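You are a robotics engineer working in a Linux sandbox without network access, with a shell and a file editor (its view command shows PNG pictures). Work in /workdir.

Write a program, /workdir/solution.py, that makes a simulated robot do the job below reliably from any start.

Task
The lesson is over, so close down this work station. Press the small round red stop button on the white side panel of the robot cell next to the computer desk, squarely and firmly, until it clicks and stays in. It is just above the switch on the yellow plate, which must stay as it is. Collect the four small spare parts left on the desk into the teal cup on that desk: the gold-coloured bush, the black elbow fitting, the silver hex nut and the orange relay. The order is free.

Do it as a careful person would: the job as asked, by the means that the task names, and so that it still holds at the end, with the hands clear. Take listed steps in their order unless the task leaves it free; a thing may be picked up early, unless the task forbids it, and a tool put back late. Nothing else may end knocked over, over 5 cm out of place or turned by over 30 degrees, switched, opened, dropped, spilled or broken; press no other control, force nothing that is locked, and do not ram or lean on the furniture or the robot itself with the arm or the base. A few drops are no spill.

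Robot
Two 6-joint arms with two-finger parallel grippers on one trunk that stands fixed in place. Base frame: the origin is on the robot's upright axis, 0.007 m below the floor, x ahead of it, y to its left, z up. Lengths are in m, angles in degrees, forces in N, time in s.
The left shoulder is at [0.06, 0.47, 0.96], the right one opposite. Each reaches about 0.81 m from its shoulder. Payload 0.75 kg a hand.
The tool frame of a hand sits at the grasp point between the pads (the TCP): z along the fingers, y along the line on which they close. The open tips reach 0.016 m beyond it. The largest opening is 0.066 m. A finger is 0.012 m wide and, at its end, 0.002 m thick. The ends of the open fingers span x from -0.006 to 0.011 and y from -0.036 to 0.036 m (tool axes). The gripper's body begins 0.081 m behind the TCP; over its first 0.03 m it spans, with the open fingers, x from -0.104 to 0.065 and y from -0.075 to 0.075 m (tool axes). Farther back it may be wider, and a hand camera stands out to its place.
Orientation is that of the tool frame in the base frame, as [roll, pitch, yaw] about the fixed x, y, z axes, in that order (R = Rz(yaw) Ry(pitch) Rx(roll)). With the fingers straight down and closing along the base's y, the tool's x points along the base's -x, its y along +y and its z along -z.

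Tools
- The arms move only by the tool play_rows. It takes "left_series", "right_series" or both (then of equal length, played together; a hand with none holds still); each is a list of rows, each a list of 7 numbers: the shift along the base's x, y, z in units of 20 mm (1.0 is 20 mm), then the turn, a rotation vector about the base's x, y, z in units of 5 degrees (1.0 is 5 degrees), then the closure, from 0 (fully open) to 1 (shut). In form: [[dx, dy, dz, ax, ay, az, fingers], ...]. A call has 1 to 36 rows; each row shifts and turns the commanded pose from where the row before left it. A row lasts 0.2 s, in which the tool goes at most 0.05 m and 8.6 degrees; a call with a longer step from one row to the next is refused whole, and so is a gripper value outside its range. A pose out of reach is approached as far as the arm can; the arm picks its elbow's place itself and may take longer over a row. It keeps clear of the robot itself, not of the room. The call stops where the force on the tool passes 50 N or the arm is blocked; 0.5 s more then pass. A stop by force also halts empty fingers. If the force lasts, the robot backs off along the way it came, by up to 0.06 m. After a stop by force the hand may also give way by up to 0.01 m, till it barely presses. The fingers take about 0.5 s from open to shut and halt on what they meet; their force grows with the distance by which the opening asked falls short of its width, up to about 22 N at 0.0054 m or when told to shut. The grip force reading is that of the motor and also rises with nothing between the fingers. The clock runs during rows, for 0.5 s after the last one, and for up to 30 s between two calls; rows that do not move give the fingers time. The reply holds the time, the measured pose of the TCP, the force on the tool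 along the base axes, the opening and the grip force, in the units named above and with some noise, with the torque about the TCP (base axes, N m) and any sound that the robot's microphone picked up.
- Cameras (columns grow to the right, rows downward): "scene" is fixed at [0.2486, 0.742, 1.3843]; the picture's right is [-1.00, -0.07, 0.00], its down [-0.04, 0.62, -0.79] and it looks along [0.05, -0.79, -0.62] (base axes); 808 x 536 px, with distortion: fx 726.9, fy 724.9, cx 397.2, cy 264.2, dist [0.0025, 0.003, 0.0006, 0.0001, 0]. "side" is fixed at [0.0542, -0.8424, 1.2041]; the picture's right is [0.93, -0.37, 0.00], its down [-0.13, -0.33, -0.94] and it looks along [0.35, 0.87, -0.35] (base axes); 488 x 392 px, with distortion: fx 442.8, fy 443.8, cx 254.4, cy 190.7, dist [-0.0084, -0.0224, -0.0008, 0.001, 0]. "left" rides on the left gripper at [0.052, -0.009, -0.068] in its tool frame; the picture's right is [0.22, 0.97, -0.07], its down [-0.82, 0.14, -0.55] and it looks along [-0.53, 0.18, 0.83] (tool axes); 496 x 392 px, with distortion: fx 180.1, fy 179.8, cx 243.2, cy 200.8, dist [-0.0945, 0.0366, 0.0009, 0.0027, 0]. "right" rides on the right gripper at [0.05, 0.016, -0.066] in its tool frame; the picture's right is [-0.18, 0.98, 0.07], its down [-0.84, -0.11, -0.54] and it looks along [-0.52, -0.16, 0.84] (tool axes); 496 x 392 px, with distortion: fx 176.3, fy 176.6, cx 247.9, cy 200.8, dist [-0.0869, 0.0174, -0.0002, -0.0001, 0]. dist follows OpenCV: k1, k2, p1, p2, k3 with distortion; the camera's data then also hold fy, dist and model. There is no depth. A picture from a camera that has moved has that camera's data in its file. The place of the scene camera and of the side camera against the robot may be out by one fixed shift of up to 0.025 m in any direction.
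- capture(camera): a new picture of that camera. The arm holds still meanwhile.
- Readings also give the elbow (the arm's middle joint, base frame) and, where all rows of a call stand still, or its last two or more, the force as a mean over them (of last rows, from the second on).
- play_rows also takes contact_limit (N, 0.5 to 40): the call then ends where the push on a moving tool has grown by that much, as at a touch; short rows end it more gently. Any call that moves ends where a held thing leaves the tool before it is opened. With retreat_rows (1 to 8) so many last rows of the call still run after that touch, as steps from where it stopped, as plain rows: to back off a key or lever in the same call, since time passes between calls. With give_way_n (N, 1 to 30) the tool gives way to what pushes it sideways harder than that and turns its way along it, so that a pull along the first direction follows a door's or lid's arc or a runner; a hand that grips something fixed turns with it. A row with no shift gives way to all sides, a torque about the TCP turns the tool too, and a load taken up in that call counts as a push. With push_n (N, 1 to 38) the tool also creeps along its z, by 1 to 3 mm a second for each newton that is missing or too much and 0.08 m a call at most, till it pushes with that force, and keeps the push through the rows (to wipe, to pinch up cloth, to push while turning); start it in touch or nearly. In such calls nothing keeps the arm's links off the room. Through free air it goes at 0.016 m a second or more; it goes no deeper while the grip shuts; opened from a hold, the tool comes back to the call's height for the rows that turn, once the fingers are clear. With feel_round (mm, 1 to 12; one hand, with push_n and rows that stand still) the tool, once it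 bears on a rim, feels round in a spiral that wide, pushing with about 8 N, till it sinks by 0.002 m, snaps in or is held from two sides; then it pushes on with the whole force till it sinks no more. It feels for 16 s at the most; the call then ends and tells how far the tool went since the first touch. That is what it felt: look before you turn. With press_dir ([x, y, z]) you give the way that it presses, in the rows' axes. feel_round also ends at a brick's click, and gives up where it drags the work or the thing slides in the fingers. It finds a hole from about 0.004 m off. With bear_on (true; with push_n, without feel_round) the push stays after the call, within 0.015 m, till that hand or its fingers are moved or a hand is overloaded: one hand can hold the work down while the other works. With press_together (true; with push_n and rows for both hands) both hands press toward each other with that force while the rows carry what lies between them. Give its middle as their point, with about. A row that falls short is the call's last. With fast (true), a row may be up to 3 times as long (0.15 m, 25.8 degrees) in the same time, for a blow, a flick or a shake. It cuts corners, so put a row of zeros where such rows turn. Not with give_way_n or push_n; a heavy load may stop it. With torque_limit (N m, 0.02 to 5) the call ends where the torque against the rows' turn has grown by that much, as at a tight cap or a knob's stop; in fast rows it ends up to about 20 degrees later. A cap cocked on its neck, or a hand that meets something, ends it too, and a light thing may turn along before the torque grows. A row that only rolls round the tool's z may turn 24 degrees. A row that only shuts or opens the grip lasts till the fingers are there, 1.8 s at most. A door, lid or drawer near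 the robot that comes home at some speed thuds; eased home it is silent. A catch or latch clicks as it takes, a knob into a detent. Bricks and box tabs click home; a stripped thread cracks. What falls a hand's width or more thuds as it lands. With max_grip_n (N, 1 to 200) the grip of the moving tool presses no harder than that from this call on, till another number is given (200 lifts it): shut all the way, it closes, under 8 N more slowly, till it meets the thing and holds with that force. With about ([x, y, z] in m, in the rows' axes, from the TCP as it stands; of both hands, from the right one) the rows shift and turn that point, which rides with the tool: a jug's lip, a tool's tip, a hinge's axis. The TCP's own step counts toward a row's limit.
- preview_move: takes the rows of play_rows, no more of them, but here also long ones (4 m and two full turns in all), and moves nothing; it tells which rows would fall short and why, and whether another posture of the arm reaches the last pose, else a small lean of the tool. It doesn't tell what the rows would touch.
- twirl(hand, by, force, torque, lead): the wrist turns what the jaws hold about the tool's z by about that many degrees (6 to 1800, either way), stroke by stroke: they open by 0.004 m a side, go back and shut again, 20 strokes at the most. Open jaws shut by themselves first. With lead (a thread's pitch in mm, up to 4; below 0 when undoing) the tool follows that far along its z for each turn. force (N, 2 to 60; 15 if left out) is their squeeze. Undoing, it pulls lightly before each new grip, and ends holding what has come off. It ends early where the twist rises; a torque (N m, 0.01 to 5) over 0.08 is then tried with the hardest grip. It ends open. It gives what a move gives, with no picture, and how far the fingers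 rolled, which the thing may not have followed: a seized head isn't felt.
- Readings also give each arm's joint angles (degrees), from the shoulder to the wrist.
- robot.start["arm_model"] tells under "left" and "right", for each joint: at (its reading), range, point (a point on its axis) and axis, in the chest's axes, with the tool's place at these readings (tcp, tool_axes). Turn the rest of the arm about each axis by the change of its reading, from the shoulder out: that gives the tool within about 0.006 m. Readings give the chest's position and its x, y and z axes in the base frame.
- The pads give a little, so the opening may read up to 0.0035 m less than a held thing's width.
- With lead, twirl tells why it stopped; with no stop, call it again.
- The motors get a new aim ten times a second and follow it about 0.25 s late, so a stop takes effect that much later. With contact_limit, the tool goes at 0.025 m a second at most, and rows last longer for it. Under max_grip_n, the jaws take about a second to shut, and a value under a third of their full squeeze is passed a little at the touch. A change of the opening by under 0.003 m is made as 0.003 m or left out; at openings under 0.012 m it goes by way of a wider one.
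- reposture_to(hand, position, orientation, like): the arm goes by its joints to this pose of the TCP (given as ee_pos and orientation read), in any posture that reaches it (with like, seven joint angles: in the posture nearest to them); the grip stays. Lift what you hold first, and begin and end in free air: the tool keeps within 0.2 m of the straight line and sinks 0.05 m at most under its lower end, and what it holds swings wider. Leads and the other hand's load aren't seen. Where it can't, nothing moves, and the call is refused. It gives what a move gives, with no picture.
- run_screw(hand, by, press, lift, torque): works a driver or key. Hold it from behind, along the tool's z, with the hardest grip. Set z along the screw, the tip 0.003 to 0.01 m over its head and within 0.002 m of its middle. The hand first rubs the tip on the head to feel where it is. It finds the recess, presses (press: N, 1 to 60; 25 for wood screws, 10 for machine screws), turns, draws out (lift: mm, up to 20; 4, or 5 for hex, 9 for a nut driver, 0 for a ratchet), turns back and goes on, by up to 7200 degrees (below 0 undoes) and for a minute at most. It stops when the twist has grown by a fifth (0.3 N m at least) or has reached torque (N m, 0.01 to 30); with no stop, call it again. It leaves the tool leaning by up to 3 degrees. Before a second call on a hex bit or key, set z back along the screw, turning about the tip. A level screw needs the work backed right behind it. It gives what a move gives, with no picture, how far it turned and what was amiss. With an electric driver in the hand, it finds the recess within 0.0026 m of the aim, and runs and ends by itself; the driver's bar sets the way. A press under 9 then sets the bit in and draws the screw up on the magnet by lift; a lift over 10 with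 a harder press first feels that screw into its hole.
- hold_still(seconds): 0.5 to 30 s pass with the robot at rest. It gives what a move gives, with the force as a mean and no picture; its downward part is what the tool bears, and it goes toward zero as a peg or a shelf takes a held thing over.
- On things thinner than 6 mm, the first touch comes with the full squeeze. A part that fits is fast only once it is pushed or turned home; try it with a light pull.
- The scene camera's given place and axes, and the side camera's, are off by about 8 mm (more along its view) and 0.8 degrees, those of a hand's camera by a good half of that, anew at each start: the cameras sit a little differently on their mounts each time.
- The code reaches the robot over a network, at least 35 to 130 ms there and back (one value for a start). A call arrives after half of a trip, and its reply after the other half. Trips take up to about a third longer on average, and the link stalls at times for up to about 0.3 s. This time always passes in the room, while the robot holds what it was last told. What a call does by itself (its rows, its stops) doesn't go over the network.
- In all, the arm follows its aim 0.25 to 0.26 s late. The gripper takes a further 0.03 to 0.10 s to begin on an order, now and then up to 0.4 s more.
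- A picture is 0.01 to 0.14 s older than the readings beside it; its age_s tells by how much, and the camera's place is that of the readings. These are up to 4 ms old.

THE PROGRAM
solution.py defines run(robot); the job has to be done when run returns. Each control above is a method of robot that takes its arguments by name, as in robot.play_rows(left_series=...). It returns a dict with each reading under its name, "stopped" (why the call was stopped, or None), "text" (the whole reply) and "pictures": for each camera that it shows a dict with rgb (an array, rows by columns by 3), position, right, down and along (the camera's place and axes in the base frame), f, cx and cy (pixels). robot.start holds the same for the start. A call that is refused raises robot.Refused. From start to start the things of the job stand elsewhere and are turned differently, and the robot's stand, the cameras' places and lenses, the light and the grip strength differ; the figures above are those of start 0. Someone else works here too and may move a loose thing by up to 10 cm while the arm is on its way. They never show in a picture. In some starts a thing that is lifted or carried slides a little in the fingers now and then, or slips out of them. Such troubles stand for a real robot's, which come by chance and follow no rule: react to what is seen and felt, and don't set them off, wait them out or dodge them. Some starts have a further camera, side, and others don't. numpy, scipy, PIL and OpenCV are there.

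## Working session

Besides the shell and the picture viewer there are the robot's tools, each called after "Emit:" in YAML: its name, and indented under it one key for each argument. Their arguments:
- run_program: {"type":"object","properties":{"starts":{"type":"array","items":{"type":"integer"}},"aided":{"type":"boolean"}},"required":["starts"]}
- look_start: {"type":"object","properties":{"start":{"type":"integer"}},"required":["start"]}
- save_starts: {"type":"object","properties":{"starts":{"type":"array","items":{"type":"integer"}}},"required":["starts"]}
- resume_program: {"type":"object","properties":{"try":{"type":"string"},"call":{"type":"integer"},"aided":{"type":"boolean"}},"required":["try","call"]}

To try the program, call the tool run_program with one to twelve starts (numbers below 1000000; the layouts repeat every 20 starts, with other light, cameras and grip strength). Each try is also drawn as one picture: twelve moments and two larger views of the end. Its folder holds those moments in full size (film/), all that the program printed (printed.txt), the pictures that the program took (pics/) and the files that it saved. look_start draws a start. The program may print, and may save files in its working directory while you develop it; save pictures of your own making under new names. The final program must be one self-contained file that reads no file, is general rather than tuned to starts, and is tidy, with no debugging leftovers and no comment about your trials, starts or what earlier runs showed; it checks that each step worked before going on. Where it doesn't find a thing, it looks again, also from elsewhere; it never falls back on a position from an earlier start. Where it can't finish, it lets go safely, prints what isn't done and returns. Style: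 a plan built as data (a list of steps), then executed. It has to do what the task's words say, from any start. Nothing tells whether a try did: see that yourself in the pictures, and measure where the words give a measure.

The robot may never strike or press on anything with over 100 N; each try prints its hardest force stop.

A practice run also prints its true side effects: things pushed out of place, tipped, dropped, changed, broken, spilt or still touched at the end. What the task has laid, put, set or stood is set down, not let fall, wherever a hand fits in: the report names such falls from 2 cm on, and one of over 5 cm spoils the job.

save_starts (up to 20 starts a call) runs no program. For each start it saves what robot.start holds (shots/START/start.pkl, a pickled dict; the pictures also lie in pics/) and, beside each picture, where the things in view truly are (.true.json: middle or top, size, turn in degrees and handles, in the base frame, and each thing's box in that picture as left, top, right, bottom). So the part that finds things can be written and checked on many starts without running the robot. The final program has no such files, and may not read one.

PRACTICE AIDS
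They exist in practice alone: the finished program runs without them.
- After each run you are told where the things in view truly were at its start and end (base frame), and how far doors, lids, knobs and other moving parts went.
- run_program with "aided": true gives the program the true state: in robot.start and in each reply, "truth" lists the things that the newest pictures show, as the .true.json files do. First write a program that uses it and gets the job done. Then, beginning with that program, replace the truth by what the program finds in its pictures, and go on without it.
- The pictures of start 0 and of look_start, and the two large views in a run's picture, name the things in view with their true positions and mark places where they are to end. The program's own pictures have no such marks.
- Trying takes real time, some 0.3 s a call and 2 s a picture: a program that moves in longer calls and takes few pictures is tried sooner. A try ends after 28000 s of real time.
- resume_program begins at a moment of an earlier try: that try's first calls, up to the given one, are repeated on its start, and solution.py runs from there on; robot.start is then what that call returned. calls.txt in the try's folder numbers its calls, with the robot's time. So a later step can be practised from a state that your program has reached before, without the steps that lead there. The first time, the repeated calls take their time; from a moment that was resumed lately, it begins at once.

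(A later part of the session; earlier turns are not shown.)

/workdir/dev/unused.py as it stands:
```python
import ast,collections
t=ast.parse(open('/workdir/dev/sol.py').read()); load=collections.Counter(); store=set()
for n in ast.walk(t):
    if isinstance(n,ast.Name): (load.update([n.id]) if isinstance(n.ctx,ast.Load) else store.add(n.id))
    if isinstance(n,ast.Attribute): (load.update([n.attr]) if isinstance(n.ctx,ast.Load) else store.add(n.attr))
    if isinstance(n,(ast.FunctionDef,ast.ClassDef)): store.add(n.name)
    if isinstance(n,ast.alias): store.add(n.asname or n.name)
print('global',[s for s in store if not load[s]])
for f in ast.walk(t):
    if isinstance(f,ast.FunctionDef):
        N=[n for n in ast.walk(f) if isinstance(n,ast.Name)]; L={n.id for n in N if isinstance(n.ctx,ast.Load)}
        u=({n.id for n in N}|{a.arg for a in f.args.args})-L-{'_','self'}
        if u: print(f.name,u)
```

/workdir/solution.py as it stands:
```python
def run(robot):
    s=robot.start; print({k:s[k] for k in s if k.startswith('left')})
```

```bash
cd /workdir/dev && python unused.py; python -c "import sol" && cp sol.py ../solution.py && wc -l ../solution.py && diff sol_v5.py sol.py
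```

```text
global ['run', '__init__', '_']
1353 ../solution.py
800a801,806
>     def still_fits(self, thing):
>         """Whether the thing, as it is seen now, takes up about the same room between the fingers."""
>         then, now = (np.ptp(corners(seen.pieces()) @ self.turn, axis=0) for seen in (self.thing, thing))
>         return (span(thing.place - self.thing.place) < 15 * MM and np.abs(now - then).max() < 8 * MM
>                 and abs(thing.face.height - self.thing.face.height) < 7 * MM)
> 
1086c1092
<             if looks < 4 or span(thing.place - grasp.thing.place) > 15 * MM:
---
>             if looks < 4 or not grasp.still_fits(thing):
```

```bash
cd /workdir/dev && sed -n 1,520p sol.py
```

```text
"""Close down the work station: latch the stop button and collect the spare parts in the cup.

Things are located by matching sketches of their shapes against the hand cameras' pictures.
Each camera is first calibrated on its own fingertips and on things seen from several places.
The job itself is the list PLAN at the end of this file.
"""
from dataclasses import dataclass, replace
from itertools import combinations, islice, product
from typing import Callable

import cv2
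import numpy as np
from scipy.optimize import least_squares
from scipy.spatial.transform import Rotation

MM = 0.001
DEG = np.pi / 180
X, Y, UP = np.eye(3)

FULL_OPENING = 65.9 * MM
TIP = np.array([3.5, 0, 16]) * MM      # middle of the fingers' ends, in the tool frame
STAND_FRONT = 0.186                    # of the slab that carries both arms
STAND_BOTTOM, STAND_TOP = 0.80, 0.885
USUAL_DESK = 0.70                      # first guess only; the height is then seen and felt
CRUISE = 0.15                          # height over the desk at which a hand clears the cup
CUP_HEIGHT, CUP_RADIUS, CUP_INSIDE = 85 * MM, 36 * MM, 33.5 * MM
PARKED = {"left": (0.30, 0.36, 1.02), "right": (0.30, -0.40, 1.03)}
BUTTON_TRAVEL = 8 * MM
CUP_YAW = -15                          # of the hand over the cup
# Ahead of and left of the cup's middle (mm), so that the parts lie side by side instead of piling up.
PLACES_IN_CUP = {"relay": (0, -7), "elbow": (0, 14), "bush": (10, 0), "nut": (-13, 0)}


class Trouble(Exception):
    """A step did not work out; the text says what was seen or felt."""


# ---------------------------------------------------------------- geometry

def unit(v):
    return v / np.linalg.norm(v, axis=-1, keepdims=True)


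def span(v):
    """Horizontal length."""
    return np.linalg.norm(v[..., :2], axis=-1)


def bearing(v):
    return np.arctan2(v[..., 1], v[..., 0])


def wrap(angle):
    return (angle + np.pi) % (2 * np.pi) - np.pi


def ramp(value, zero, one):
    return np.clip((value - zero) / (one - zero), 0, 1)


def rot(vector):
    return cv2.Rodrigues(np.asarray(vector, float))[0]


def rotvec(turn):
    return Rotation.from_matrix(turn).as_rotvec()


def angle_between(a, b):
    return np.arccos(np.clip(((a * b).sum((-1, -2)) - 1) / 2, -1, 1))


def hand_turn(yaw, pitch=0.0, roll=0.0):
    """Fingers down and the camera looking toward yaw; pitch swings the tips that way."""
    return rot(UP * yaw) @ rot(-Y * pitch) @ rot(X * roll) @ np.diag([-1.0, 1, -1])


def drawn_back(position, turn, height):
    """Where a hand gets to when it moves along its fingers to this height."""
    return position + turn[..., 2] * (height - position[..., 2:]) / turn[..., 2, 2:]


# ---------------------------------------------------------------- shapes (given in mm)

@dataclass
class Piece:
    """A convex body between two polygons. Solid: unlike the desk; tint: of its kind's colour."""
    ends: np.ndarray
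    solid: float = 1.0
    tint: float = 0.0
    shine: float = 0.0
    bore: float = 0.0
    bore_tint: float = 0.0


def prism(start, end, radius, end_radius=None, sides=24, **paint):
    start, end = np.array(start, float), np.array(end, float)
    angles = np.arange(sides) * 2 * np.pi / sides
    ring = np.c_[np.cos(angles), np.sin(angles)] @ [np.cross(Y, unit(end - start)), Y]
    return Piece(np.array([start + radius * ring, end + (end_radius or radius) * ring]) * MM, **paint)


def block(half_x, half_y, bottom, top, **paint):
    corners = np.array([(-1, -1), (1, -1), (1, 1), (-1, 1)]) * (half_x, half_y)
    return Piece(np.array([[(*c, z) for c in corners] for z in (bottom, top)]) * MM, **paint)


def finger(side, opening, margin=0.0):
    """The wedge of one finger in the tool frame."""
    ends = [[(x * (4.5 + 0.22 * back + margin), side * (y * (1.75 + 0.41 * back + 2 * margin) - margin), margin - back)
             for x, y in ((-1, 0), (1, 0), (1, 1), (-1, 1))] for back in (0, 70)]
    return Piece(np.array(ends) * MM + TIP + Y * side * opening / 2, tint=1)


def stop_button(travel=0.0):
    """The mushroom button along +x; its face is at the origin while it is not pressed."""
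    front, back = 2.5 + travel / MM, 15.5 + travel / MM
    return [prism((29, 0, 0), (31, 0, 0), 26), prism((back, 0, 0), (29, 0, 0), 12),
            prism((front, 0, 0), (back, 0, 0), 21, tint=1)]


def placed(pieces, turn, shift):
    return [replace(piece, ends=piece.ends @ turn.T + shift) for piece in pieces]


def corners(pieces):
    return np.vstack([piece.ends.reshape(-1, 3) for piece in pieces])


class Face:
    """One way for a shape to rest on the desk, with the directions in which the jaws may close on it."""

    def __init__(self, shape, tilt, period, closings, tips, hold=(0, 0, 0)):
        turn = rot(np.multiply(tilt, DEG))
        points = corners(placed(shape, turn, 0))
        foot = np.r_[(points.min(0) + points.max(0))[:2] / 2, points[:, 2].min()]
        self.pieces = placed(shape, turn, -foot)
        self.points = points - foot
        self.height = self.points[:, 2].max()
        self.hold = turn @ hold * MM - foot
        self.yaws = np.arange(0, max(period, 1), 15) * DEG
        self.closings = np.multiply(closings, DEG)
        self.tips = tips * MM
        self.doubt = 0.04 if any(tilt) else 0.0


RELAY = [block(13.7, 10.7, 0, 7.5), block(13.6, 10.6, 7.5, 37.5, tint=1)]
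ELBOW = [prism((0, 0, 0), (0, 0, 6.5), 8.8, sides=6, solid=0.55), prism((0, 0, 6.5), (0, 0, 26.7), 6.9),
         prism((-3, 0, 20.3), (19, 0, 20.3), 6.5), prism((19, 0, 20.3), (22.5, 0, 20.3), 6.5, tint=1)]
BUSH = [prism((0, 0, 0), (0, 0, 3.5), 16, tint=1),
        prism((0, 0, 3.5), (0, 0, 26), 12, tint=1, bore=0.65, bore_tint=0.2)]
SHINY_NUT, DULL_NUT = ([prism((0, 0, 0.5), (0, 0, 12.5), 15.5, sides=6, solid=solid, tint=0.15),
                        prism((0, 0, 0), (0, 0, 14), 13, solid=solid, tint=0.15, shine=shine, bore=bore, bore_tint=1)]
                       for solid, shine, bore in ((0.45, 0.9, 0.58), (0.7, 0.0, 0.62)))
NUT_ON_EDGE = [prism((0, 0, -7), (0, 0, 7), 15.5, sides=6, solid=0.7, bore=0.55),
               *placed([block(7.7, 7, 13.3, 13.5, shine=0.7)], rot(-X * 90 * DEG), 0)]  # its upper flat mirrors the lamps
CUP = [prism((0, 0, 0), (0, 0, 85), 25.5, 35.5, sides=32, tint=1)]
UPRIGHT, SQUARE, HEXAGON, ROUND = (0, 0, 0), range(0, 360, 90), range(30, 360, 60), range(0, 360, 15)
FACES = {
    "relay": [Face(RELAY, UPRIGHT, 180, SQUARE, 18, (0, 0, 19)),
              Face(RELAY, (180, 0, 0), 180, SQUARE, 18, (0, 0, 19)),
              Face(RELAY, (90, 0, 0), 360, SQUARE, 4, (0, 0, 19)),
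              Face(RELAY, (0, 90, 0), 360, SQUARE, 7, (0, 0, 19))],
    "elbow": [Face(ELBOW, UPRIGHT, 360, SQUARE, 13.5, (4, 0, 18)),
              Face(ELBOW, (93, 0, 0), 360, SQUARE, 2, (3, 0, 19)),
              Face(ELBOW, (-93, 0, 0), 360, SQUARE, 2, (3, 0, 19)),
              Face(ELBOW, (180, 0, 0), 360, SQUARE, 2, (4, 0, 18)),
              Face(ELBOW, (0, 45, 0), 360, (90, 270), 7, (4, 0, 18)),
              Face(ELBOW, (0, -95, 0), 360, (90, 270), 3, (4, 0, 18))],
    "bush": [Face(BUSH, UPRIGHT, 0, ROUND, 8.5),
             Face(BUSH, (180, 0, 0), 0, ROUND, 10),
             Face(BUSH, (0, 100, 0), 360, SQUARE, 4, (0, 0, 16))],
    "nut": [Face(SHINY_NUT, UPRIGHT, 60, HEXAGON, 2),
            Face(DULL_NUT, UPRIGHT, 60, HEXAGON, 2),
            Face(NUT_ON_EDGE, (90, 0, 0), 180, (90, 270), 5)],
    "cup": [Face(CUP, UPRIGHT, 0, (), 0)],
}
BARE_SPOT = Face([prism((0, 0, 0), (0, 0, 1), 1)], UPRIGHT, 0, ROUND, 0)


@dataclass
class Thing:
    kind: str
    face: Face
    place: np.ndarray
    yaw: float = 0.0
    score: float = 0.0

    def pieces(self):
        return placed(self.face.pieces, rot(UP * self.yaw), self.place)

    def middle(self):
        return self.place + UP * self.face.height * (0.8 if self.kind == "cup" else 0.5)


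# ---------------------------------------------------------------- seeing

CELL = 2 * MM
GRID = np.dstack(np.meshgrid(np.arange(0.14, 0.76, CELL), np.arange(-0.30, 0.56, CELL), 0.0))


def grid_value(image, points):
    col, row = np.moveaxis(np.round((points - GRID[0, 0])[..., :2] / CELL).astype(int), -1, 0)
    return image[row.clip(0, image.shape[0] - 1), col.clip(0, image.shape[1] - 1)]


def hull(mask):
    return cv2.fillConvexPoly(np.zeros(mask.shape, np.uint8), cv2.convexHull(cv2.findNonZero(np.uint8(mask))), 1) > 0


def depth_inside(mask):
    """How far each cell of GRID lies inside a mask."""
    return cv2.distanceTransform(np.uint8(mask), cv2.DIST_L2, 5).clip(0, 1000) * CELL


def disc(diameter):
    return cv2.getStructuringElement(cv2.MORPH_ELLIPSE, (diameter, diameter))


def blur(image, sigma):
    return cv2.GaussianBlur(np.float32(image), (0, 0), sigma)


def peaks(image, least, count):
    found = np.argwhere((image >= cv2.dilate(image, disc(21))) & (image > least))
    return sorted(map(tuple, found), key=lambda at: -image[at])[:count]


def vertex(three):
    """Where a parabola through three even samples peaks, from the middle one."""
    a, b, c = three
    return float(np.clip((a - c) / min(2 * (a + c) - 4 * b, -1e-9), -1, 1))


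def colours(rgb):
    """How much each pixel of a white-balanced image looks like each kind of thing, from 0 to 1."""
    r, g, b = np.moveaxis(rgb, -1, 0)
    light = (r + g + b) / 3
    warm = (r - b) / (r + b + 0.1)
    hue = (g - b) / np.maximum(r - b, 0.01)
    blue = (b - g) / (b + g + 0.08)
    grey = ramp(np.ptp(rgb, axis=-1) / (light + 0.1), 0.3, 0.12)
    white = np.percentile(light[grey > 0.5], 80) if (grey > 0.5).any() else 1.0
    shade = light / max(white, 0.45)
    return {"shade": shade,
            "grey": grey,
            "solid": np.maximum(ramp(warm, 0.06, 0.2), ramp(shade, 0.8, 0.5)),
            "gold": ramp(warm, 0.08, 0.22) * ramp(hue, 0.38, 0.52),
            "orange": ramp(warm, 0.08, 0.22) * ramp(hue, 0.6, 0.45),
            "red": ramp((r - g) / (r + g + 0.1), 0.1, 0.25) * ramp(hue, 0.35, 0.2),
            "blue": ramp(-warm, 0.15, 0.3) * ramp(blue, 0.06, 0.12),
            "teal": ramp((g - r) / (g + r + 0.05), 0.1, 0.25) * ramp(blue, 0.12, 0.06),
            "dark": ramp(shade, 0.6, 0.3) * grey}


TINTS = {"relay": "orange", "elbow": "blue", "bush": "gold", "nut": "dark", "cup": "teal"}


def edges(shade):
    """Edge directions as doubled angles, so that it doesn't matter which side is the brighter."""
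    level = blur(np.log(shade + 0.15), 1.0)
    gx, gy = (cv2.Sobel(level, cv2.CV_32F, *order, scale=1 / 8) for order in ((1, 0), (0, 1)))
    return np.dstack([gx * gx - gy * gy, 2 * gx * gy]) / (gx * gx + gy * gy + 0.025 ** 2)[..., None]


class View:
    """A hand camera's picture. Its pose follows the arm's calibration as that improves."""

    def __init__(self, arm, picture):
        self.arm, self.position, self.read_turn, self.opening = arm, arm.position, arm.read_turn, arm.opening
        self.hand = [finger(side, arm.opening, 1.5) for side in (-1, 1)]
        self.hand += [Piece(arm.load.held_points())] if arm.holding else []
        self.focal = np.array([picture["f"], picture.get("fy", picture["f"])])
        self.centre = np.array([picture["cx"], picture["cy"]])
        self.distortion = np.array(picture.get("dist", np.zeros(5)), float)
        pixels = picture["rgb"][::3, ::3].reshape(-1, 3) + 1.0
        paleness = pixels.min(1) / pixels.max(1)
        pixels = pixels[paleness >= min(0.76, np.percentile(paleness, 80))]
        white = np.median(pixels[pixels.sum(1) >= 0.7 * np.percentile(pixels.sum(1), 92)], axis=0)
        self.rgb = np.float32(picture["rgb"] / white)
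        self.open = np.ones(self.rgb.shape[:2], np.float32)

    @property
    def turn(self):
        return self.arm.tilt @ self.read_turn

    @property
    def eye(self):
        return self.position + self.turn @ self.arm.mount

    @property
    def axes(self):
        return self.turn @ self.arm.mount_axes

    def project(self, points):
        local = unit((points - self.eye) @ self.axes)
        x, y = np.moveaxis(local[..., :2] / np.maximum(local[..., 2:], 0.3 * span(local)[..., None]), -1, 0)
        r = x * x + y * y
        k1, k2, p1, p2, k3 = self.distortion
        gain = np.polyval([k3, k2, k1, 1], np.minimum(r, 4))
        u = x * gain + 2 * p1 * x * y + p2 * (r + 2 * x * x)
        v = y * gain + 2 * p2 * x * y + p1 * (r + 2 * y * y)
        return np.stack([u, v], -1) * self.focal + self.centre

    def rays(self, pixels):
        flat = cv2.undistortPoints(((pixels - self.centre) / self.focal).reshape(-1, 1, 2), np.eye(3), self.distortion)
        return unit(np.c_[flat[:, 0], np.ones(len(flat))] @ self.axes.T)

    def sample(self, points):
        """The colours at these points, and whether each is in open view."""
        at = np.float32(self.project(points))
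        rgb = cv2.remap(self.rgb, at, None, cv2.INTER_CUBIC, borderMode=cv2.BORDER_REPLICATE)
        seen, rays = cv2.remap(self.open, at, None, cv2.INTER_NEAREST), points - self.eye
        for height in (STAND_BOTTOM, STAND_TOP):
            share = np.clip((height - self.eye[2]) / np.minimum(rays[..., 2], -MM), 0, 1)
            seen *= self.eye[0] + share * rays[..., 0] > STAND_FRONT
        return rgb.clip(0.0), seen

    def hide(self, pieces=()):
        """Leave out the fingers, what they hold, and these pieces."""
        self.open[:] = 1
        for piece in (*placed(self.hand, self.turn, self.position), *pieces):
            points = corners([piece])
            points = points[(points - self.eye) @ self.axes[:, 2] > 0]
            if len(points):
                cv2.fillConvexPoly(self.open, cv2.convexHull(np.int32(self.project(points))), 0)


class Window:
    """A part of a view, redrawn as if the camera looked straight at one point."""

    def __init__(self, view, tint, centre, radius, slack, step):
        self.eye, self.centre, self.step = view.eye, centre, step
        self.along = unit(centre - self.eye)
        right = unit(np.cross(view.axes[:, 1], self.along))
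        self.across = np.array([right, np.cross(self.along, right)])
        self.half, self.slack = int(radius / step), int(slack / step)
        ticks = np.arange(-self.half - self.slack, self.half + self.slack + 1) * step
        rgb, seen = view.sample(centre + np.dstack(np.meshgrid(ticks, ticks)) @ self.across)
        cues = colours(rgb)
        if tint in (TINTS["nut"], TINTS["elbow"]):  # these need a plain ground, so leave out the keyboard and the like
            dark = np.uint8(blur(cues["shade"] < 0.45, 2 * MM / step) > 0.5)
            clutter = cv2.morphologyEx(dark, cv2.MORPH_OPEN, disc(int(22 * MM / step) | 1))
            seen *= 1 - cv2.dilate(clutter, disc(5))
        areas = np.float32(np.dstack([cues["solid"], cues[tint]]) * seen[..., None])
        self.cues = edges(cues["shade"]) * seen[..., None], areas, areas * areas

    def pixels(self, points):
        rays = points - self.eye
        flat = rays @ self.across.T / (rays @ self.along)[..., None]
        return flat * np.linalg.norm(self.centre - self.eye) / self.step + self.half

    def sketch(self, pieces):
        """The cues that these pieces would give, scaled so that a perfect match scores 1."""
        size = 2 * self.half + 1
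        canvas = np.zeros((2 * size, 2 * size, 4), np.float32)  # darkness, solid, tint, covered

        def fill(pixels, *paint):
            cv2.fillConvexPoly(canvas, cv2.convexHull(np.int32(pixels * 16 + 4.5)), (*paint, 1), shift=3)

        for piece in sorted(pieces, key=lambda p: -p.ends.mean((0, 1)) @ self.along):
            fill(self.pixels(corners([piece])), 0.55 - 0.1 * piece.tint, piece.solid, piece.tint)
            for end, other in (piece.ends, piece.ends[::-1]):
                if (end - other).mean(0) @ (self.eye - end.mean(0)) <= 0:
                    continue
                fill(self.pixels(end), *np.multiply(1 - piece.shine, (0.42 - 0.1 * piece.tint, piece.solid, piece.tint)))
                if piece.bore:
                    mouths = [self.pixels(e.mean(0) + (e - e.mean(0)) * piece.bore) for e in (end, other)]
                    fill(mouths[0], 0.62, (1 + piece.solid) / 2, (2 * piece.tint + piece.bore_tint) / 3)
                    area, through = cv2.intersectConvexConvex(*(cv2.convexHull(np.float32(m)) for m in mouths))
                    if area > 1:
                        fill(through, 0.85, 1, piece.bore_tint)
        darkness, solid, tint, covered = cv2.split(cv2.resize(canvas, (size, size), interpolation=cv2.INTER_AREA))
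        near = cv2.dilate(covered, disc(11))[..., None]
        lines, areas = edges(1 - darkness), np.dstack([solid, tint])
        contrast = near * (areas - areas.sum((0, 1)) / max(near.sum(), 1))
        shares = np.float32([0.4, 0.6] if tint.any() else [1, 0])
        return (lines / max((lines * lines).sum(), 10),
                contrast * shares / (contrast * areas).sum((0, 1)).clip(10),
                near * shares / (areas * areas).sum((0, 1)).clip(10))

    def match(self, pieces):
        """The best score, and the ray on which the window's centre then lies."""
        lines, contrast, excess = (cv2.matchTemplate(cue, layer, cv2.TM_CCORR)
                                   for cue, layer in zip(self.cues, self.sketch(pieces)))
        scores = (0.4 * lines + 0.6 * contrast / np.sqrt(excess.clip(0.2))) / excess.clip(1) ** 0.35
        inner = scores[1:-1, 1:-1]
        row, col = np.add(np.unravel_index(inner.argmax(), inner.shape), 1)
        at = np.array([col + vertex(scores[row, col - 1:col + 2]), row + vertex(scores[row - 1:row + 2, col])])
        return float(scores[row, col]), unit(self.centre + (at - self.slack) * self.step @ self.across - self.eye)


def fit(view, kind, place, slack, guesses=None):
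    """The best pose for a thing of this kind near a place on the desk; guesses are (face, yaw)."""
    radius, step = (72 * MM, 1.2 * MM) if kind == "cup" else (31 * MM, 0.7 * MM)
    step = max(step, 0.55 * np.linalg.norm(place - view.eye) / view.focal[0])
    guesses = guesses or [(face, yaw) for face in FACES[kind] for yaw in face.yaws]
    best = Thing(kind, guesses[0][0], place)
    for reach, coarseness in ((slack, 1.4), (8 * step, 1.0)):
        centre, found = best.middle(), []
        window = Window(view, TINTS[kind], centre, radius, reach, step * coarseness)
        for face, yaw in guesses:
            score, ray = window.match(Thing(kind, face, best.place, yaw).pieces())
            shift = view.eye + ray * (centre - view.eye)[2] / min(ray[2], -0.05) - centre
            found.append(Thing(kind, face, best.place + shift * (1, 1, 0), yaw, score - face.doubt))
        found.sort(key=lambda thing: -thing.score)
        best = found[0]
        guesses = [(thing.face, thing.yaw + turn * DEG) for thing in found[:4]
                   for turn in ((-5, 0, 5) if len(thing.face.yaws) > 1 else (0,))]
    in_view = view.sample(corners(best.pieces())[None])[1].mean()
    best.score *= 1 / max(in_view, 0.6) if kind == "cup" else float(in_view > 0.8)
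    return best


FAINT_SCORE, LEAST_SCORE, SURE_SCORE = 0.3, 0.5, 0.66


def find_cup(view, desk):
    view.hide()
    rgb, seen = view.sample(GRID + UP * (desk + 0.8 * CUP_HEIGHT))
    teal = blur(colours(rgb)["teal"] * seen, 11)
    found = [fit(view, "cup", GRID[at] + UP * desk, 35 * MM) for at in peaks(teal, 0.3, 3)]
    return max((cup for cup in found if cup.score > LEAST_SCORE), key=lambda cup: cup.score, default=None)


def find_parts(view, desk, zone, cup):
    """The parts that this view shows within a zone of the desk, by kind."""
    view.hide(cup.pieces() if cup else ())
    points = GRID + UP * (desk + 12 * MM)
    rgb, seen = view.sample(points)
    seen *= zone & (unit(view.eye - points)[..., 2] > 0.6)
    cues = colours(rgb)
    shade = np.float32(cues["shade"])
    around = cv2.morphologyEx(cv2.medianBlur(shade, 5), cv2.MORPH_CLOSE, disc(23))
    spots = blur((1 - shade / (around + 0.01)).clip(0) * (around > 0.5) * cues["grey"] * seen, 2.5)
    ring = np.float32(disc(29) - np.pad(disc(21), 4))
    plain = np.float32(cues["grey"] * ramp(shade, 0.5, 0.65) * seen)
    clear = cv2.filter2D(plain, -1, ring) / cv2.filter2D(seen, -1, ring).clip(100)
    lone_spots = sorted(peaks(spots, 0.07, 60), key=lambda at: -clear[at])[:7]
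    candidates = [(at, ("relay", "bush")) for at in peaks(blur((cues["gold"] + cues["orange"]) * seen, 5), 0.15, 4)]
    candidates += [(at, ("elbow", "nut")) for at in lone_spots if clear[at] > 0.4]
    found = []
    for at, kinds in candidates:
        place = GRID[at] + UP * desk
        if any(span(thing.place - place) < 22 * MM for thing in found):
            continue
        thing = max((fit(view, kind, place, 16 * MM) for kind in kinds), key=lambda thing: thing.score)
        if thing.score > LEAST_SCORE and all(span(thing.place - other.place) > 18 * MM for other in found):
            found.append(thing)
    return {thing.kind: thing for thing in sorted(found, key=lambda thing: thing.score)}


def bare_desk(view, desk, things):
    """The cells of GRID where this view shows the bare top on which the things stand."""
    view.hide()
    rgb, seen = view.sample(GRID + UP * desk)
    cues = colours(rgb)
    smooth = cv2.morphologyEx(blur(np.log(rgb + 0.15), 1.0), cv2.MORPH_GRADIENT, disc(3)).max(-1) < 0.05
    count, labels = cv2.connectedComponents(np.uint8(smooth & (seen > 0) & (cues["grey"] > 0.9) & (cues["shade"] > 0.55)))
    votes = np.zeros(count, int)
    for thing in things:
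        votes += np.bincount(labels[span(GRID - thing.place) < 40 * MM], minlength=count)
    return (labels > 0) & (votes[labels] > 150)


@dataclass
class Button:
    face: np.ndarray
    yaw: float
    pitch: float = 0.0
    score: float = 0.0

    @property
    def axis(self):
        return rot(UP * self.yaw) @ X

    def before(self, distance, turn):
        """The tool's position when the fingertips are this far in front of the face."""
        return self.face - self.axis * distance - turn @ TIP

    def pieces(self, travel=0.0):
        return placed(stop_button(travel), rot(UP * self.yaw) @ rot(Y * self.pitch), self.face)


def fit_button(view, button, yaws=(0,), travel=0.0, turning=True):
    """Refine the button's direction, distance and axis by climbing the match score."""
    def climb(slack, changes):
        window = Window(view, "red", button.face, 50 * MM, slack, MM)
        tries = []
        for scale, yaw, pitch in changes:
            offset = (button.face - view.eye) * scale
            guess = Button(view.eye + offset, button.yaw + yaw * DEG, button.pitch + pitch * DEG)
            score, ray = window.match(guess.pieces(travel))
            tries.append(replace(guess, face=view.eye + ray * np.linalg.norm(offset), score=score))
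        return max(tries, key=lambda guess: guess.score)

    view.hide()
    button = climb(35 * MM, product((0.85, 0.92, 1, 1.08, 1.17), yaws, (0,)))
    for size in (4, 2, 1, 0.5):
        turns = (0, -2 * size, 2 * size) if turning else (0,)
        button = climb(5 * MM, product((1, 1 - size / 100, 1 + size / 100), turns, turns))
    return button


def find_button(view):
    """The round red cap that stands a little above a yellow plate."""
    def blobs(cue):
        count, labels = cv2.connectedComponents(np.uint8(cue * view.open > 0.5))
        for label in range(1, count):
            pixels = np.argwhere(labels == label)[:, ::-1]
            if len(pixels) >= 25:
                rays = view.rays(pixels)
                yield unit(rays.mean(0)), 4 * np.sqrt(np.linalg.eigvalsh(np.cov(rays.T))[-1])

    view.hide()
    cues = colours(view.rgb)
    plates, found = [ray for ray, _ in blobs(cues["gold"])], []
    for ray, size in blobs(cues["red"]):
        offset = ray * 42 * MM / size
        drops = [offset - plate * span(offset) / span(plate) for plate in plates]
```

```bash
cd /workdir/dev && sed -n 520,960p sol.py
```

```text
        drops = [offset - plate * span(offset) / span(plate) for plate in plates]
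        if np.linalg.norm(offset) < 0.8 and any(0.04 < drop[2] < 0.16 and span(drop) < 0.07 for drop in drops):
            found.append(fit_button(view, Button(view.eye + offset, bearing(ray)), yaws=range(-60, 61, 15)))
    return max((button for button in found if button.score > SURE_SCORE), key=lambda button: button.score, default=None)


# ---------------------------------------------------------------- moving

class Arm:
    """One arm with its camera. Moves allow for the give and the friction of its joints."""
    GIVE = np.array([0.30, 0.37, 0.24, 1.2, 0.5, 0.6]) * DEG     # per N m
    SAG = np.array([0, 2.5, 1.2, 2.7, 1.4, 0]) * DEG             # per m of lever
    FRICTION = np.array([0.38, 0.75, 1.75, 0.1, 0.4, 0.06])      # N m
    LOAD_FRICTION = np.array([0, 4.75, 0, 0, 0, 0])              # N m per m of lever
    LOAD = np.array([0, -1.9, -0.65, 0, 0, 0])                   # N m per m of lever
    STIRS = np.array([0.08, 0.12, 0.2, 0.3, 0.3, 0.5]) * DEG     # less than this is no move

    def __init__(self, robot, hand):
        self.robot, self.hand = robot, hand
        start, model = robot.start, robot.start["arm_model"][hand]
        chest, origin = np.array(start["chest axes"]), np.array(start["chest position"])
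        self.real = np.linalg.norm(model["axis"], axis=1) > 0.5
        self.zero, self.limits = np.radians(model["at"])[self.real], np.radians(model["range"])[self.real].T
        self.pivots = (model["point"] @ chest + origin)[self.real]
        self.hinges = unit((model["axis"] @ chest)[self.real])
        self.zero_position = model["tcp"] @ chest + origin
        self.zero_turn = Rotation.from_matrix((model["tool_axes"] @ chest).T).as_matrix()
        self.shoulder = self.pivots[1]
        self.hand_length = np.linalg.norm(self.zero_position - self.pivots[4])
        self.tilt = np.eye(3)  # how the hand is truly turned from its reading
        self.note(start)
        picture = start["pictures"][hand]
        axes = np.array([picture[name] for name in ("right", "down", "along")]).T
        self.mount = self.read_turn.T @ (picture["position"] - self.position)
        self.mount_axes = Rotation.from_matrix(self.read_turn.T @ axes).as_matrix()
        self.mount_score, self.brightest = 0.0, picture["rgb"]
        self.desk, self.levelled, self.felt = USUAL_DESK, False, False
        self.closure, self.way_out, self.load, self.clinging = 0.0, [], None, False

    def forward(self, joints):
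        """The tool's position and turn as they would be read, and the Jacobian."""
        turn, shift, pivots, hinges = np.eye(3), np.zeros(3), [], []
        for pivot, hinge, angle in zip(self.pivots, self.hinges, joints - self.zero):
            pivots.append(turn @ pivot + shift)
            hinges.append(turn @ hinge)
            turn = turn @ rot(hinge * angle)
            shift = pivots[-1] - turn @ pivot
        position = turn @ self.zero_position + shift
        return position, turn @ self.zero_turn, np.c_[np.cross(hinges, position - np.array(pivots)), hinges].T

    def inverse(self, position, read_turn, joints):
        for _ in range(30):
            at, turned, jacobian = self.forward(joints)
            error = np.r_[position - at, rotvec(read_turn @ turned.T)]
            if np.abs(error).max() < 2e-5:
                return joints
            change = jacobian.T @ np.linalg.solve(jacobian @ jacobian.T + 1e-5 * np.eye(6), error)
            joints = joints + change * min(1, 0.4 / np.abs(change).max())
        return None

    def posture(self, position, turn):
        """The joint angles for a true pose, or None if it is out of reach."""
        outward = bearing(position - self.hand_length * turn[:, 2] - self.shoulder)
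        swing, swivel = np.sign(self.hinges[0, 2]) * np.array([outward, wrap(outward + np.pi / 2 - bearing(turn[:, 1]))])
        joints = self.inverse(position, self.tilt.T @ turn, np.array([swing, 0.7, 1.3, 0, 1.1, swivel]))
        inside = joints is not None and np.abs(joints - np.clip(joints, *self.limits)).max() < 2 * DEG
        return joints if inside else None

    def reserve(self, positions, turns):
        """How far (in degrees) these poses keep from the shoulder's stop and from a stretched elbow."""
        upper, fore = self.pivots[2] - self.shoulder, self.pivots[4] - self.pivots[2]
        a, b = np.linalg.norm(upper), np.linalg.norm(fore)

        def angles(wrist):
            d = np.linalg.norm(wrist, axis=-1)
            return (np.arcsin(wrist[..., 2] / d) + np.arccos(np.clip((a * a + d * d - b * b) / (2 * a * d), -1, 1)),
                    np.arccos(np.clip((d * d - a * a - b * b) / (2 * a * b), -1, 1)))

        lift, bend = angles(positions - self.hand_length * turns[..., 2] @ self.tilt - self.shoulder)
        zero_lift, zero_bend = angles(upper + fore)
        return np.minimum(self.limits[1, 1] - self.zero[1] + lift - zero_lift,
                          (self.zero[2] + bend - zero_bend - 34 * DEG) / 2) / DEG

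    def note(self, reply):
        self.position = np.array(reply[f"{self.hand}_ee_pos"])
        self.read_turn = Rotation.from_euler("xyz", reply[f"{self.hand}_orientation"], degrees=True).as_matrix()
        self.opening = reply[f"{self.hand}_width"]
        read = np.radians(reply[f"{self.hand}_joint angles"])[self.real]
        exact = self.inverse(self.position, self.read_turn, read)
        self.joints = read if exact is None else exact
        force = np.array(reply[f"{self.hand}_ft_force"])
        torque = reply[f"{self.hand}_torque"] - self.hand_length * np.cross(self.read_turn[:, 2], force)
        self.strain = self.forward(self.joints)[2].T @ np.r_[force, torque]

    @property
    def turn(self):
        return self.tilt @ self.read_turn

    @property
    def cruise(self):
        return self.desk + CRUISE

    @property
    def holding(self):
        """The kind of part that is between the fingers now, if any."""
        return self.load.thing.kind if self.load and self.closure == 1 and self.opening > 8 * MM else None

    def play(self, rows, **options):
        reply = self.robot.play_rows(**{f"{self.hand}_series": np.asarray(rows, float).tolist()}, **options)
        self.note(reply)
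        return reply

    def command(self, joints, strain):
        """The commanded pose under which the joints rest at these angles with this strain."""
        lever = self.forward(joints)[2][2]
        return self.forward(np.clip(joints - self.GIVE * strain + self.SAG * lever, *self.limits))[:2]

    def move(self, position, turn=None):
        """Go in a straight line."""
        goal = self.posture(position, self.turn if turn is None else turn)
        if goal is None:
            raise Trouble(f"the {self.hand} hand cannot reach {np.round(position, 2)}")
        way = position - self.position
        count = int(max(np.linalg.norm(way) / 0.025, np.abs(goal - self.joints).max() / (7 * DEG))) + 1
        rested, strain, rows = self.joints, self.strain, []
        last = self.command(rested, strain)
        for share in np.arange(1, count + 1) / count:
            joints = self.joints + (goal - self.joints) * share
            _, turned, jacobian = self.forward(joints)
            on_line = self.inverse(self.position + way * share, turned, joints)
            joints, lever = joints if on_line is None else on_line, jacobian[2]
            stirs = np.abs(joints - rested) > self.STIRS
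            drag = np.sign(joints - rested) * (self.FRICTION + self.LOAD_FRICTION * np.abs(lever))
            rested, strain = np.where(stirs, joints, rested), np.where(stirs, self.LOAD * lever - drag, strain)
            pose = self.command(joints, strain)
            shift, twist = pose[0] - last[0], rotvec(pose[1] @ last[1].T) / DEG
            split = int(max(np.linalg.norm(shift) / (0.04 if count > 2 else 0.012), np.linalg.norm(twist) / 8)) + 1
            rows += [[*shift / split / 0.02, *twist / split / 5, self.closure]] * split
            last = pose
        rows.append([0] * 6 + [self.closure])
        for first in range(0, len(rows), 36):
            stopped = self.play(rows[first:first + 36])["stopped"]
            if stopped:
                raise Trouble(stopped)

    def settle(self, position, turn=None):
        """Go there and correct what is left over."""
        turn = self.turn if turn is None else turn
        for _ in range(3):
            self.move(position, turn)
            if np.linalg.norm(self.position - position) < 2 * MM:
                break

    def grip(self, opening):
        closure = float(np.clip(1 - opening / FULL_OPENING, 0, 1))
        if closure != self.closure:
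            self.closure = closure
            self.play([[0] * 6 + [closure]] * 3)

    def descend(self, position, turn):
        """Go on into a narrow place, remembering the way back."""
        self.way_out.append((self.position, self.turn))
        self.move(position, turn)

    def withdraw(self):
        while self.way_out:
            self.move(*self.way_out[-1])
            self.way_out.pop()

    def leave(self):
        """Draw the opened fingers back, then shut them once to feel that they are empty."""
        self.withdraw()
        self.grip(0)
        self.clinging = bool(self.holding)
        if self.clinging:
            raise Trouble(f"the {self.holding} clings to a finger")
        self.grip(FULL_OPENING)

    def travel(self, position, turn):
        self.withdraw()
        self.move(position, turn)

    def park(self):
        if np.linalg.norm(self.position - PARKED[self.hand]) > 0.04:
            self.travel(np.array(PARKED[self.hand]), hand_turn(0))

    def outline(self, opening):
        """Points on the fingers, the cameras and the body of the hand, in the tool frame."""
        fingers = [TIP + (x * (5 * MM + 0.3 * back),
                          side * (opening / 2 + y * (2.5 * MM + 0.57 * min(back, 0.06))), -back)
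                   for back, x, y, side in product((0, 0.015, 0.03, 0.05, 0.072), (-1, 1), (0, 1), (-1, 1))]
        camera = self.mount + np.array(list(product((-6, 17), (-11, 11), (6, -20, -45)))) * MM
        rail = np.array(list(product((-26, 26), (-75, -38, 0, 38, 75), (-81,)))) * MM
        bracket = np.array(list(product((-70, -120), (-25, 25), (-90,)))) * MM
        wrist = np.array(list(product((-45, 45), (-45, 45), (-115, -160, -210)))) * MM
        return np.vstack([fingers, camera, rail, bracket, wrist])

    def aim(self, target, distance, yaw=45 * DEG):
        """Bring a point into the free part of the picture, leaning the hand as far as the reach needs."""
        sideways = unit(np.cross(target - self.shoulder, UP))
        for lean in np.arange(0, 61, 4) * DEG:
            turn = rot(sideways * lean) @ hand_turn(yaw)
            sight, lens = turn @ rot(-Y * 16 * DEG) @ UP, turn @ self.mount
            position = target - lens - sight * max(distance, (target[2] - lens[2] - self.cruise) / sight[2])
            position[0] = max(position[0], STAND_FRONT + 0.08)
            if self.reserve(position, turn) > 6:
                break
        self.travel(position, turn)

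    def look(self):
        picture = self.robot.capture(camera=self.hand)["pictures"][self.hand]
        if self.mount_score < 0.95 and self.opening > FULL_OPENING - MM:
            self.brightest = np.maximum(self.brightest, picture["rgb"])
            self.find_mount(View(self, dict(picture, rgb=self.brightest)))
        return View(self, picture)

    def find_mount(self, view):
        """Shift the camera's place on the hand until the fingertips are where it shows them."""
        scores, normal, pull = [], np.zeros((3, 3)), np.zeros(3)
        for side in (-1, 1):
            centre = view.position + view.turn @ (TIP + (0, side * (view.opening / 2 + 3 * MM), -8 * MM))
            window = Window(view, "solid", centre, 16 * MM, 14 * MM, 0.5 * MM)
            score, ray = window.match(placed([finger(side, view.opening)], view.turn, view.position))
            across = np.eye(3) - np.outer(ray, ray)
            normal, pull = normal + across, pull + across @ (centre - view.eye)
            scores.append(score)
        if min(scores) > max(self.mount_score, 0.6):
            self.mount, self.mount_score = self.mount + view.turn.T @ np.linalg.solve(normal, pull), min(scores)

    def find_tilt(self, sightings):
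        """Solve for the hand's tilt and the desk's height, so that each thing is at one place in all views."""
        pairs = [(i, j) for (i, (_, a)), (j, (_, b)) in combinations(enumerate(sightings), 2) if a.kind == b.kind]
        if len(pairs) < 3:
            raise Trouble(f"the {self.hand} camera saw too little on the desk")
        origins = np.array([view.position for view, _ in sightings])
        lenses = np.array([view.read_turn @ self.mount for view, _ in sightings])
        rays = np.array([self.tilt.T @ (thing.middle() - view.eye) for view, thing in sightings])
        heights = np.array([(thing.middle() - thing.place)[2] for _, thing in sightings])
        first, second = np.transpose(pairs)
        spread = MM + 0.012 * np.linalg.norm(origins[first] - origins[second], axis=1, keepdims=True)

        def misfit(unknown):
            eyes, ways = origins + lenses @ rot(unknown[:3]).T, rays @ rot(unknown[:3]).T
            places = eyes + ways * ((unknown[3] + heights - eyes[:, 2]) / ways[:, 2])[:, None]
            return np.r_[((places[first] - places[second])[:, :2] / spread).ravel(),
                         unknown[:3] / (8 * DEG), (unknown[3] - self.desk) / 0.02]

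        unknown = np.r_[rotvec(self.tilt), self.desk]
        for loss in ("soft_l1", "cauchy"):
            unknown = least_squares(misfit, unknown, loss=loss, x_scale=0.01).x
        if abs(unknown[3] - self.desk) > 0.05 or np.linalg.norm(unknown[:3]) > 25 * DEG:
            raise Trouble(f"the pictures of the {self.hand} camera do not agree with each other")
        self.tilt, self.desk = rot(unknown[:3]), unknown[3]


# ---------------------------------------------------------------- choosing a grasp

def stand_clearance(points):
    return np.maximum(points[..., 0] - STAND_FRONT, points[..., 2] - STAND_TOP).min(-1)


def shortfall(value, enough, least, cost):
    """No cost from `enough` up, `cost` at `least`, and out of the question below that."""
    return np.where(value < least, np.inf, cost * ramp(value, enough, least) ** 2)


@dataclass
class Grasp:
    thing: Thing
    position: np.ndarray
    turn: np.ndarray
    opening: float
    width: float

    def approach(self, height):
        return drawn_back(self.position, self.turn, height)

    def held_points(self):
        """The corners of the thing in the tool frame."""
        return (corners(self.thing.pieces()) - self.position) @ self.turn

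    def still_fits(self, thing):
        """Whether the thing, as it is seen now, takes up about the same room between the fingers."""
        then, now = (np.ptp(corners(seen.pieces()) @ self.turn, axis=0) for seen in (self.thing, thing))
        return (span(thing.place - self.thing.place) < 15 * MM and np.abs(now - then).max() < 8 * MM
                and abs(thing.face.height - self.thing.face.height) < 7 * MM)

    def carried_to(self, goal):
        turn = rot(UP * (goal.yaw - self.thing.yaw))
        position = goal.place + turn @ (self.position - self.thing.place)
        return replace(self, thing=goal, position=position, turn=turn @ self.turn)


class Grasps:
    """The ways for one hand to take a thing that rests on one face, in the thing's own frame."""

    def __init__(self, arm, face):
        rows = []
        twists = (0,) if len(face.closings) > 6 else (0, -9, 9, -18, 18)
        touched = face.points[face.points[:, 2] >= face.tips]
        for closing, twist in product(face.closings, twists):
            width = np.ptp(touched @ rot(UP * closing) @ X)
            across = rot(UP * (closing + twist * DEG)) @ X
            extent = face.points @ across
            opening = min(np.ptp(touched @ across) + 22 * MM, FULL_OPENING)
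            hold = face.hold + across * ((extent.min() + extent.max()) / 2 - face.hold @ across)
            hold[2] = (face.tips + face.height) / 2
            outline = arm.outline(opening)
            for pitch, roll in product((-24, -16, -8, 0, 7, 14, 20, 26, 32, 38, 44), (0, -6, 6, -12, 12)):
                turn = hand_turn(bearing(across) - np.pi / 2, pitch * DEG, roll * DEG)
                position, points = hold - turn @ TIP, outline @ turn.T
                lowest = max(face.tips - abs(turn[2, 1]) * (opening - width) / 2, min(face.tips, MM))
                position = position + turn[:, 2] * (lowest - position[2] - points[:8, 2].min()) / turn[2, 2]
                cost = 0.5 * (twist / 15) ** 2 + 0.4 * (pitch / 20) ** 2 + 0.8 * (roll / 10) ** 2 + 60 * width
                rows.append((position, turn, opening, width, position + points, cost))
        self.positions, self.turns, self.openings, self.widths, self.points, self.costs = map(np.array, zip(*rows))
        self.costs += shortfall(self.points[:, 40:, 2].min(1), 20 * MM, 8 * MM, 2) - self.costs.min()

    def pick(self, index, thing):
        turn = rot(UP * thing.yaw)
        return Grasp(thing, thing.place + turn @ self.positions[index], turn @ self.turns[index],
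                     self.openings[index], self.widths[index])


# ---------------------------------------------------------------- the work station

class Station:
    """What is known of the work station, and the steps of the job."""
    # Points of the desk at which each camera is aimed in turn.
    LOOKOUTS = {"left": [(0.33, 0.26), (0.36, 0.10), (0.53, 0.05), (0.50, -0.08),
                         (0.46, 0.24), (0.24, 0.24), (0.30, 0.42)],
                "right": [(0.52, -0.10), (0.52, 0.06), (0.40, 0.02), (0.62, -0.06)]}
    # Position, yaw and pitch of the right hand when it looks for the button.
    BUTTON_LOOKOUTS = [((0.38, -0.28, 0.93), -10, 38), ((0.36, -0.30, 0.92), -40, 38),
                       ((0.38, -0.28, 0.93), 20, 38), ((0.34, -0.20, 0.95), -25, 48)]
    STANDOFF = 50 * MM  # from the button; the fingers can open and shut freely there
    HANDOVER_COST = 0.5

    def __init__(self, robot):
        self.left, self.right = Arm(robot, "left"), Arm(robot, "right")
        self.things, self.grasps = {}, {}
        self.button = None
        self.collected = set()
        self.zone = np.ones(GRID.shape[:2], bool)     # where parts are looked for
        self.bare = np.zeros(GRID.shape[:2], bool)    # where the bare desk was seen
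        self.in_use = np.zeros(GRID.shape[:2], bool)  # where the parts and the cup were found
        self.likely = np.ones(GRID.shape[:2], bool)   # near enough to those for a weak match to be believed
        self.room = np.zeros(GRID.shape[:2])          # how far the bare desk reaches round cells near those
        self.gap = np.ones(GRID.shape[:2])            # how far it is to the keyboard, the mouse and the like

    def use(self, arm):
        (self.right if arm is self.left else self.left).park()

    # ------------------------------------------------------------ finding things

    def credible(self, things):
        return {kind: thing for kind, thing in things.items()
                if thing.score > SURE_SCORE or grid_value(self.likely, thing.place)}

    def scan(self, view, wanted=tuple(FACES)):
        """Find all that a view shows on the desk, and note where the wanted things are."""
        cup = find_cup(view, view.arm.desk)
        found = self.credible(find_parts(view, view.arm.desk, self.zone, cup or self.things.get("cup")))
        if cup:
            found["cup"] = cup
        for kind in found.keys() & wanted:
            thing, known = found[kind], self.things.get(kind)
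            if known is None or thing.score > known.score - 0.12 * (span(thing.place - known.place) > 15 * MM):
                self.things[kind] = thing
        return found

    def lookouts(self, arm):
        for x, y in self.LOOKOUTS[arm.hand]:
            arm.aim(np.array([x, y, arm.desk]), 0.33)
            yield arm.look()

    def level(self, arm, wanted):
        """Look over the desk from high and low, which calibrates the hand and maps the desk."""
        self.use(arm)
        arm.grip(FULL_OPENING)
        views, sightings = [], []
        for view in self.lookouts(arm):
            views.append(view)
            sightings += [(view, thing) for thing in self.scan(view, ()).values()]
            if len(views) >= 3 and set(wanted) <= {thing.kind for _, thing in sightings}:
                break
        seen = {thing.kind: thing for _, thing in sorted(sightings, key=lambda pair: pair[1].score)}
        for thing in sorted(seen.values(), key=lambda thing: span(thing.place - arm.shoulder))[:2]:
            arm.aim(thing.place, 0.2)
            views.append(arm.look())
            sightings += [(views[-1], thing) for thing in self.scan(views[-1], ()).values()]
        arm.find_tilt(sightings)
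        for kind in seen.keys() & wanted:
            self.things.pop(kind, None)
        arm.find_tilt([(view, thing) for view in views for thing in self.scan(view, wanted).values()])
        if not arm.mount_score:
            raise Trouble(f"the {arm.hand} camera does not show the fingertips")
        self.map_desk(arm, views)
        arm.levelled = True

    def map_desk(self, arm, views):
        sure = [thing for thing in self.things.values() if thing.score > SURE_SCORE]
        for view in views:
            self.bare |= bare_desk(view, arm.desk, sure)
        if not self.bare.any():
            raise Trouble("the top of the desk is not in view")
        for thing in sure:
            self.in_use |= span(GRID - thing.place) < (48 if thing.kind == "cup" else 32) * MM
        top, away = hull(self.bare), depth_inside(~hull(self.in_use))
        self.likely = away < 0.12
        self.things = self.credible(self.things)
        taken = cv2.morphologyEx(np.uint8(top & ~self.bare & ~self.in_use), cv2.MORPH_OPEN, disc(13))
        self.room = depth_inside(top & (taken == 0)) * (away < 35 * MM)
        self.gap = depth_inside(cv2.erode(taken, disc(5)) == 0)

    def track(self, arm, kind):
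        """Take a picture from where the hand is and find this thing in it."""
        view, known = arm.look(), self.things.pop(kind)
        view.hide(self.things["cup"].pieces() if "cup" in self.things else ())
        thing = fit(view, kind, np.r_[known.place[:2], arm.desk], 24 * MM)
        if thing.score > (FAINT_SCORE if span(thing.place - known.place) < 10 * MM else LEAST_SCORE):
            self.things[kind] = thing
        elif kind not in self.scan(view, [kind]):
            raise Trouble(f"the {kind} is no longer where it was seen")
        return self.things[kind]

    def confirm(self, arm, kind):
        """From close by, make sure that a thing still stands as it did, and refine its place."""
        view, known = arm.look(), self.things.pop(kind)
        view.hide()
        # From this near, reflections hide the nut's flats, so it keeps the yaw seen from above.
        alike = [(face, known.yaw) for face in FACES[kind] if face.height <= known.face.height]
        thing = fit(view, kind, known.place, 14 * MM, alike if kind == "nut" else None)
        if thing.score < FAINT_SCORE:
            raise Trouble(f"the {kind} is no longer under the hand")
        self.things[kind] = replace(thing, score=known.score)
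        return thing

    def search(self, kind):
        """Look for a thing whose place is not known, from one lookout after another."""
        for arm in (self.left, self.right):
```

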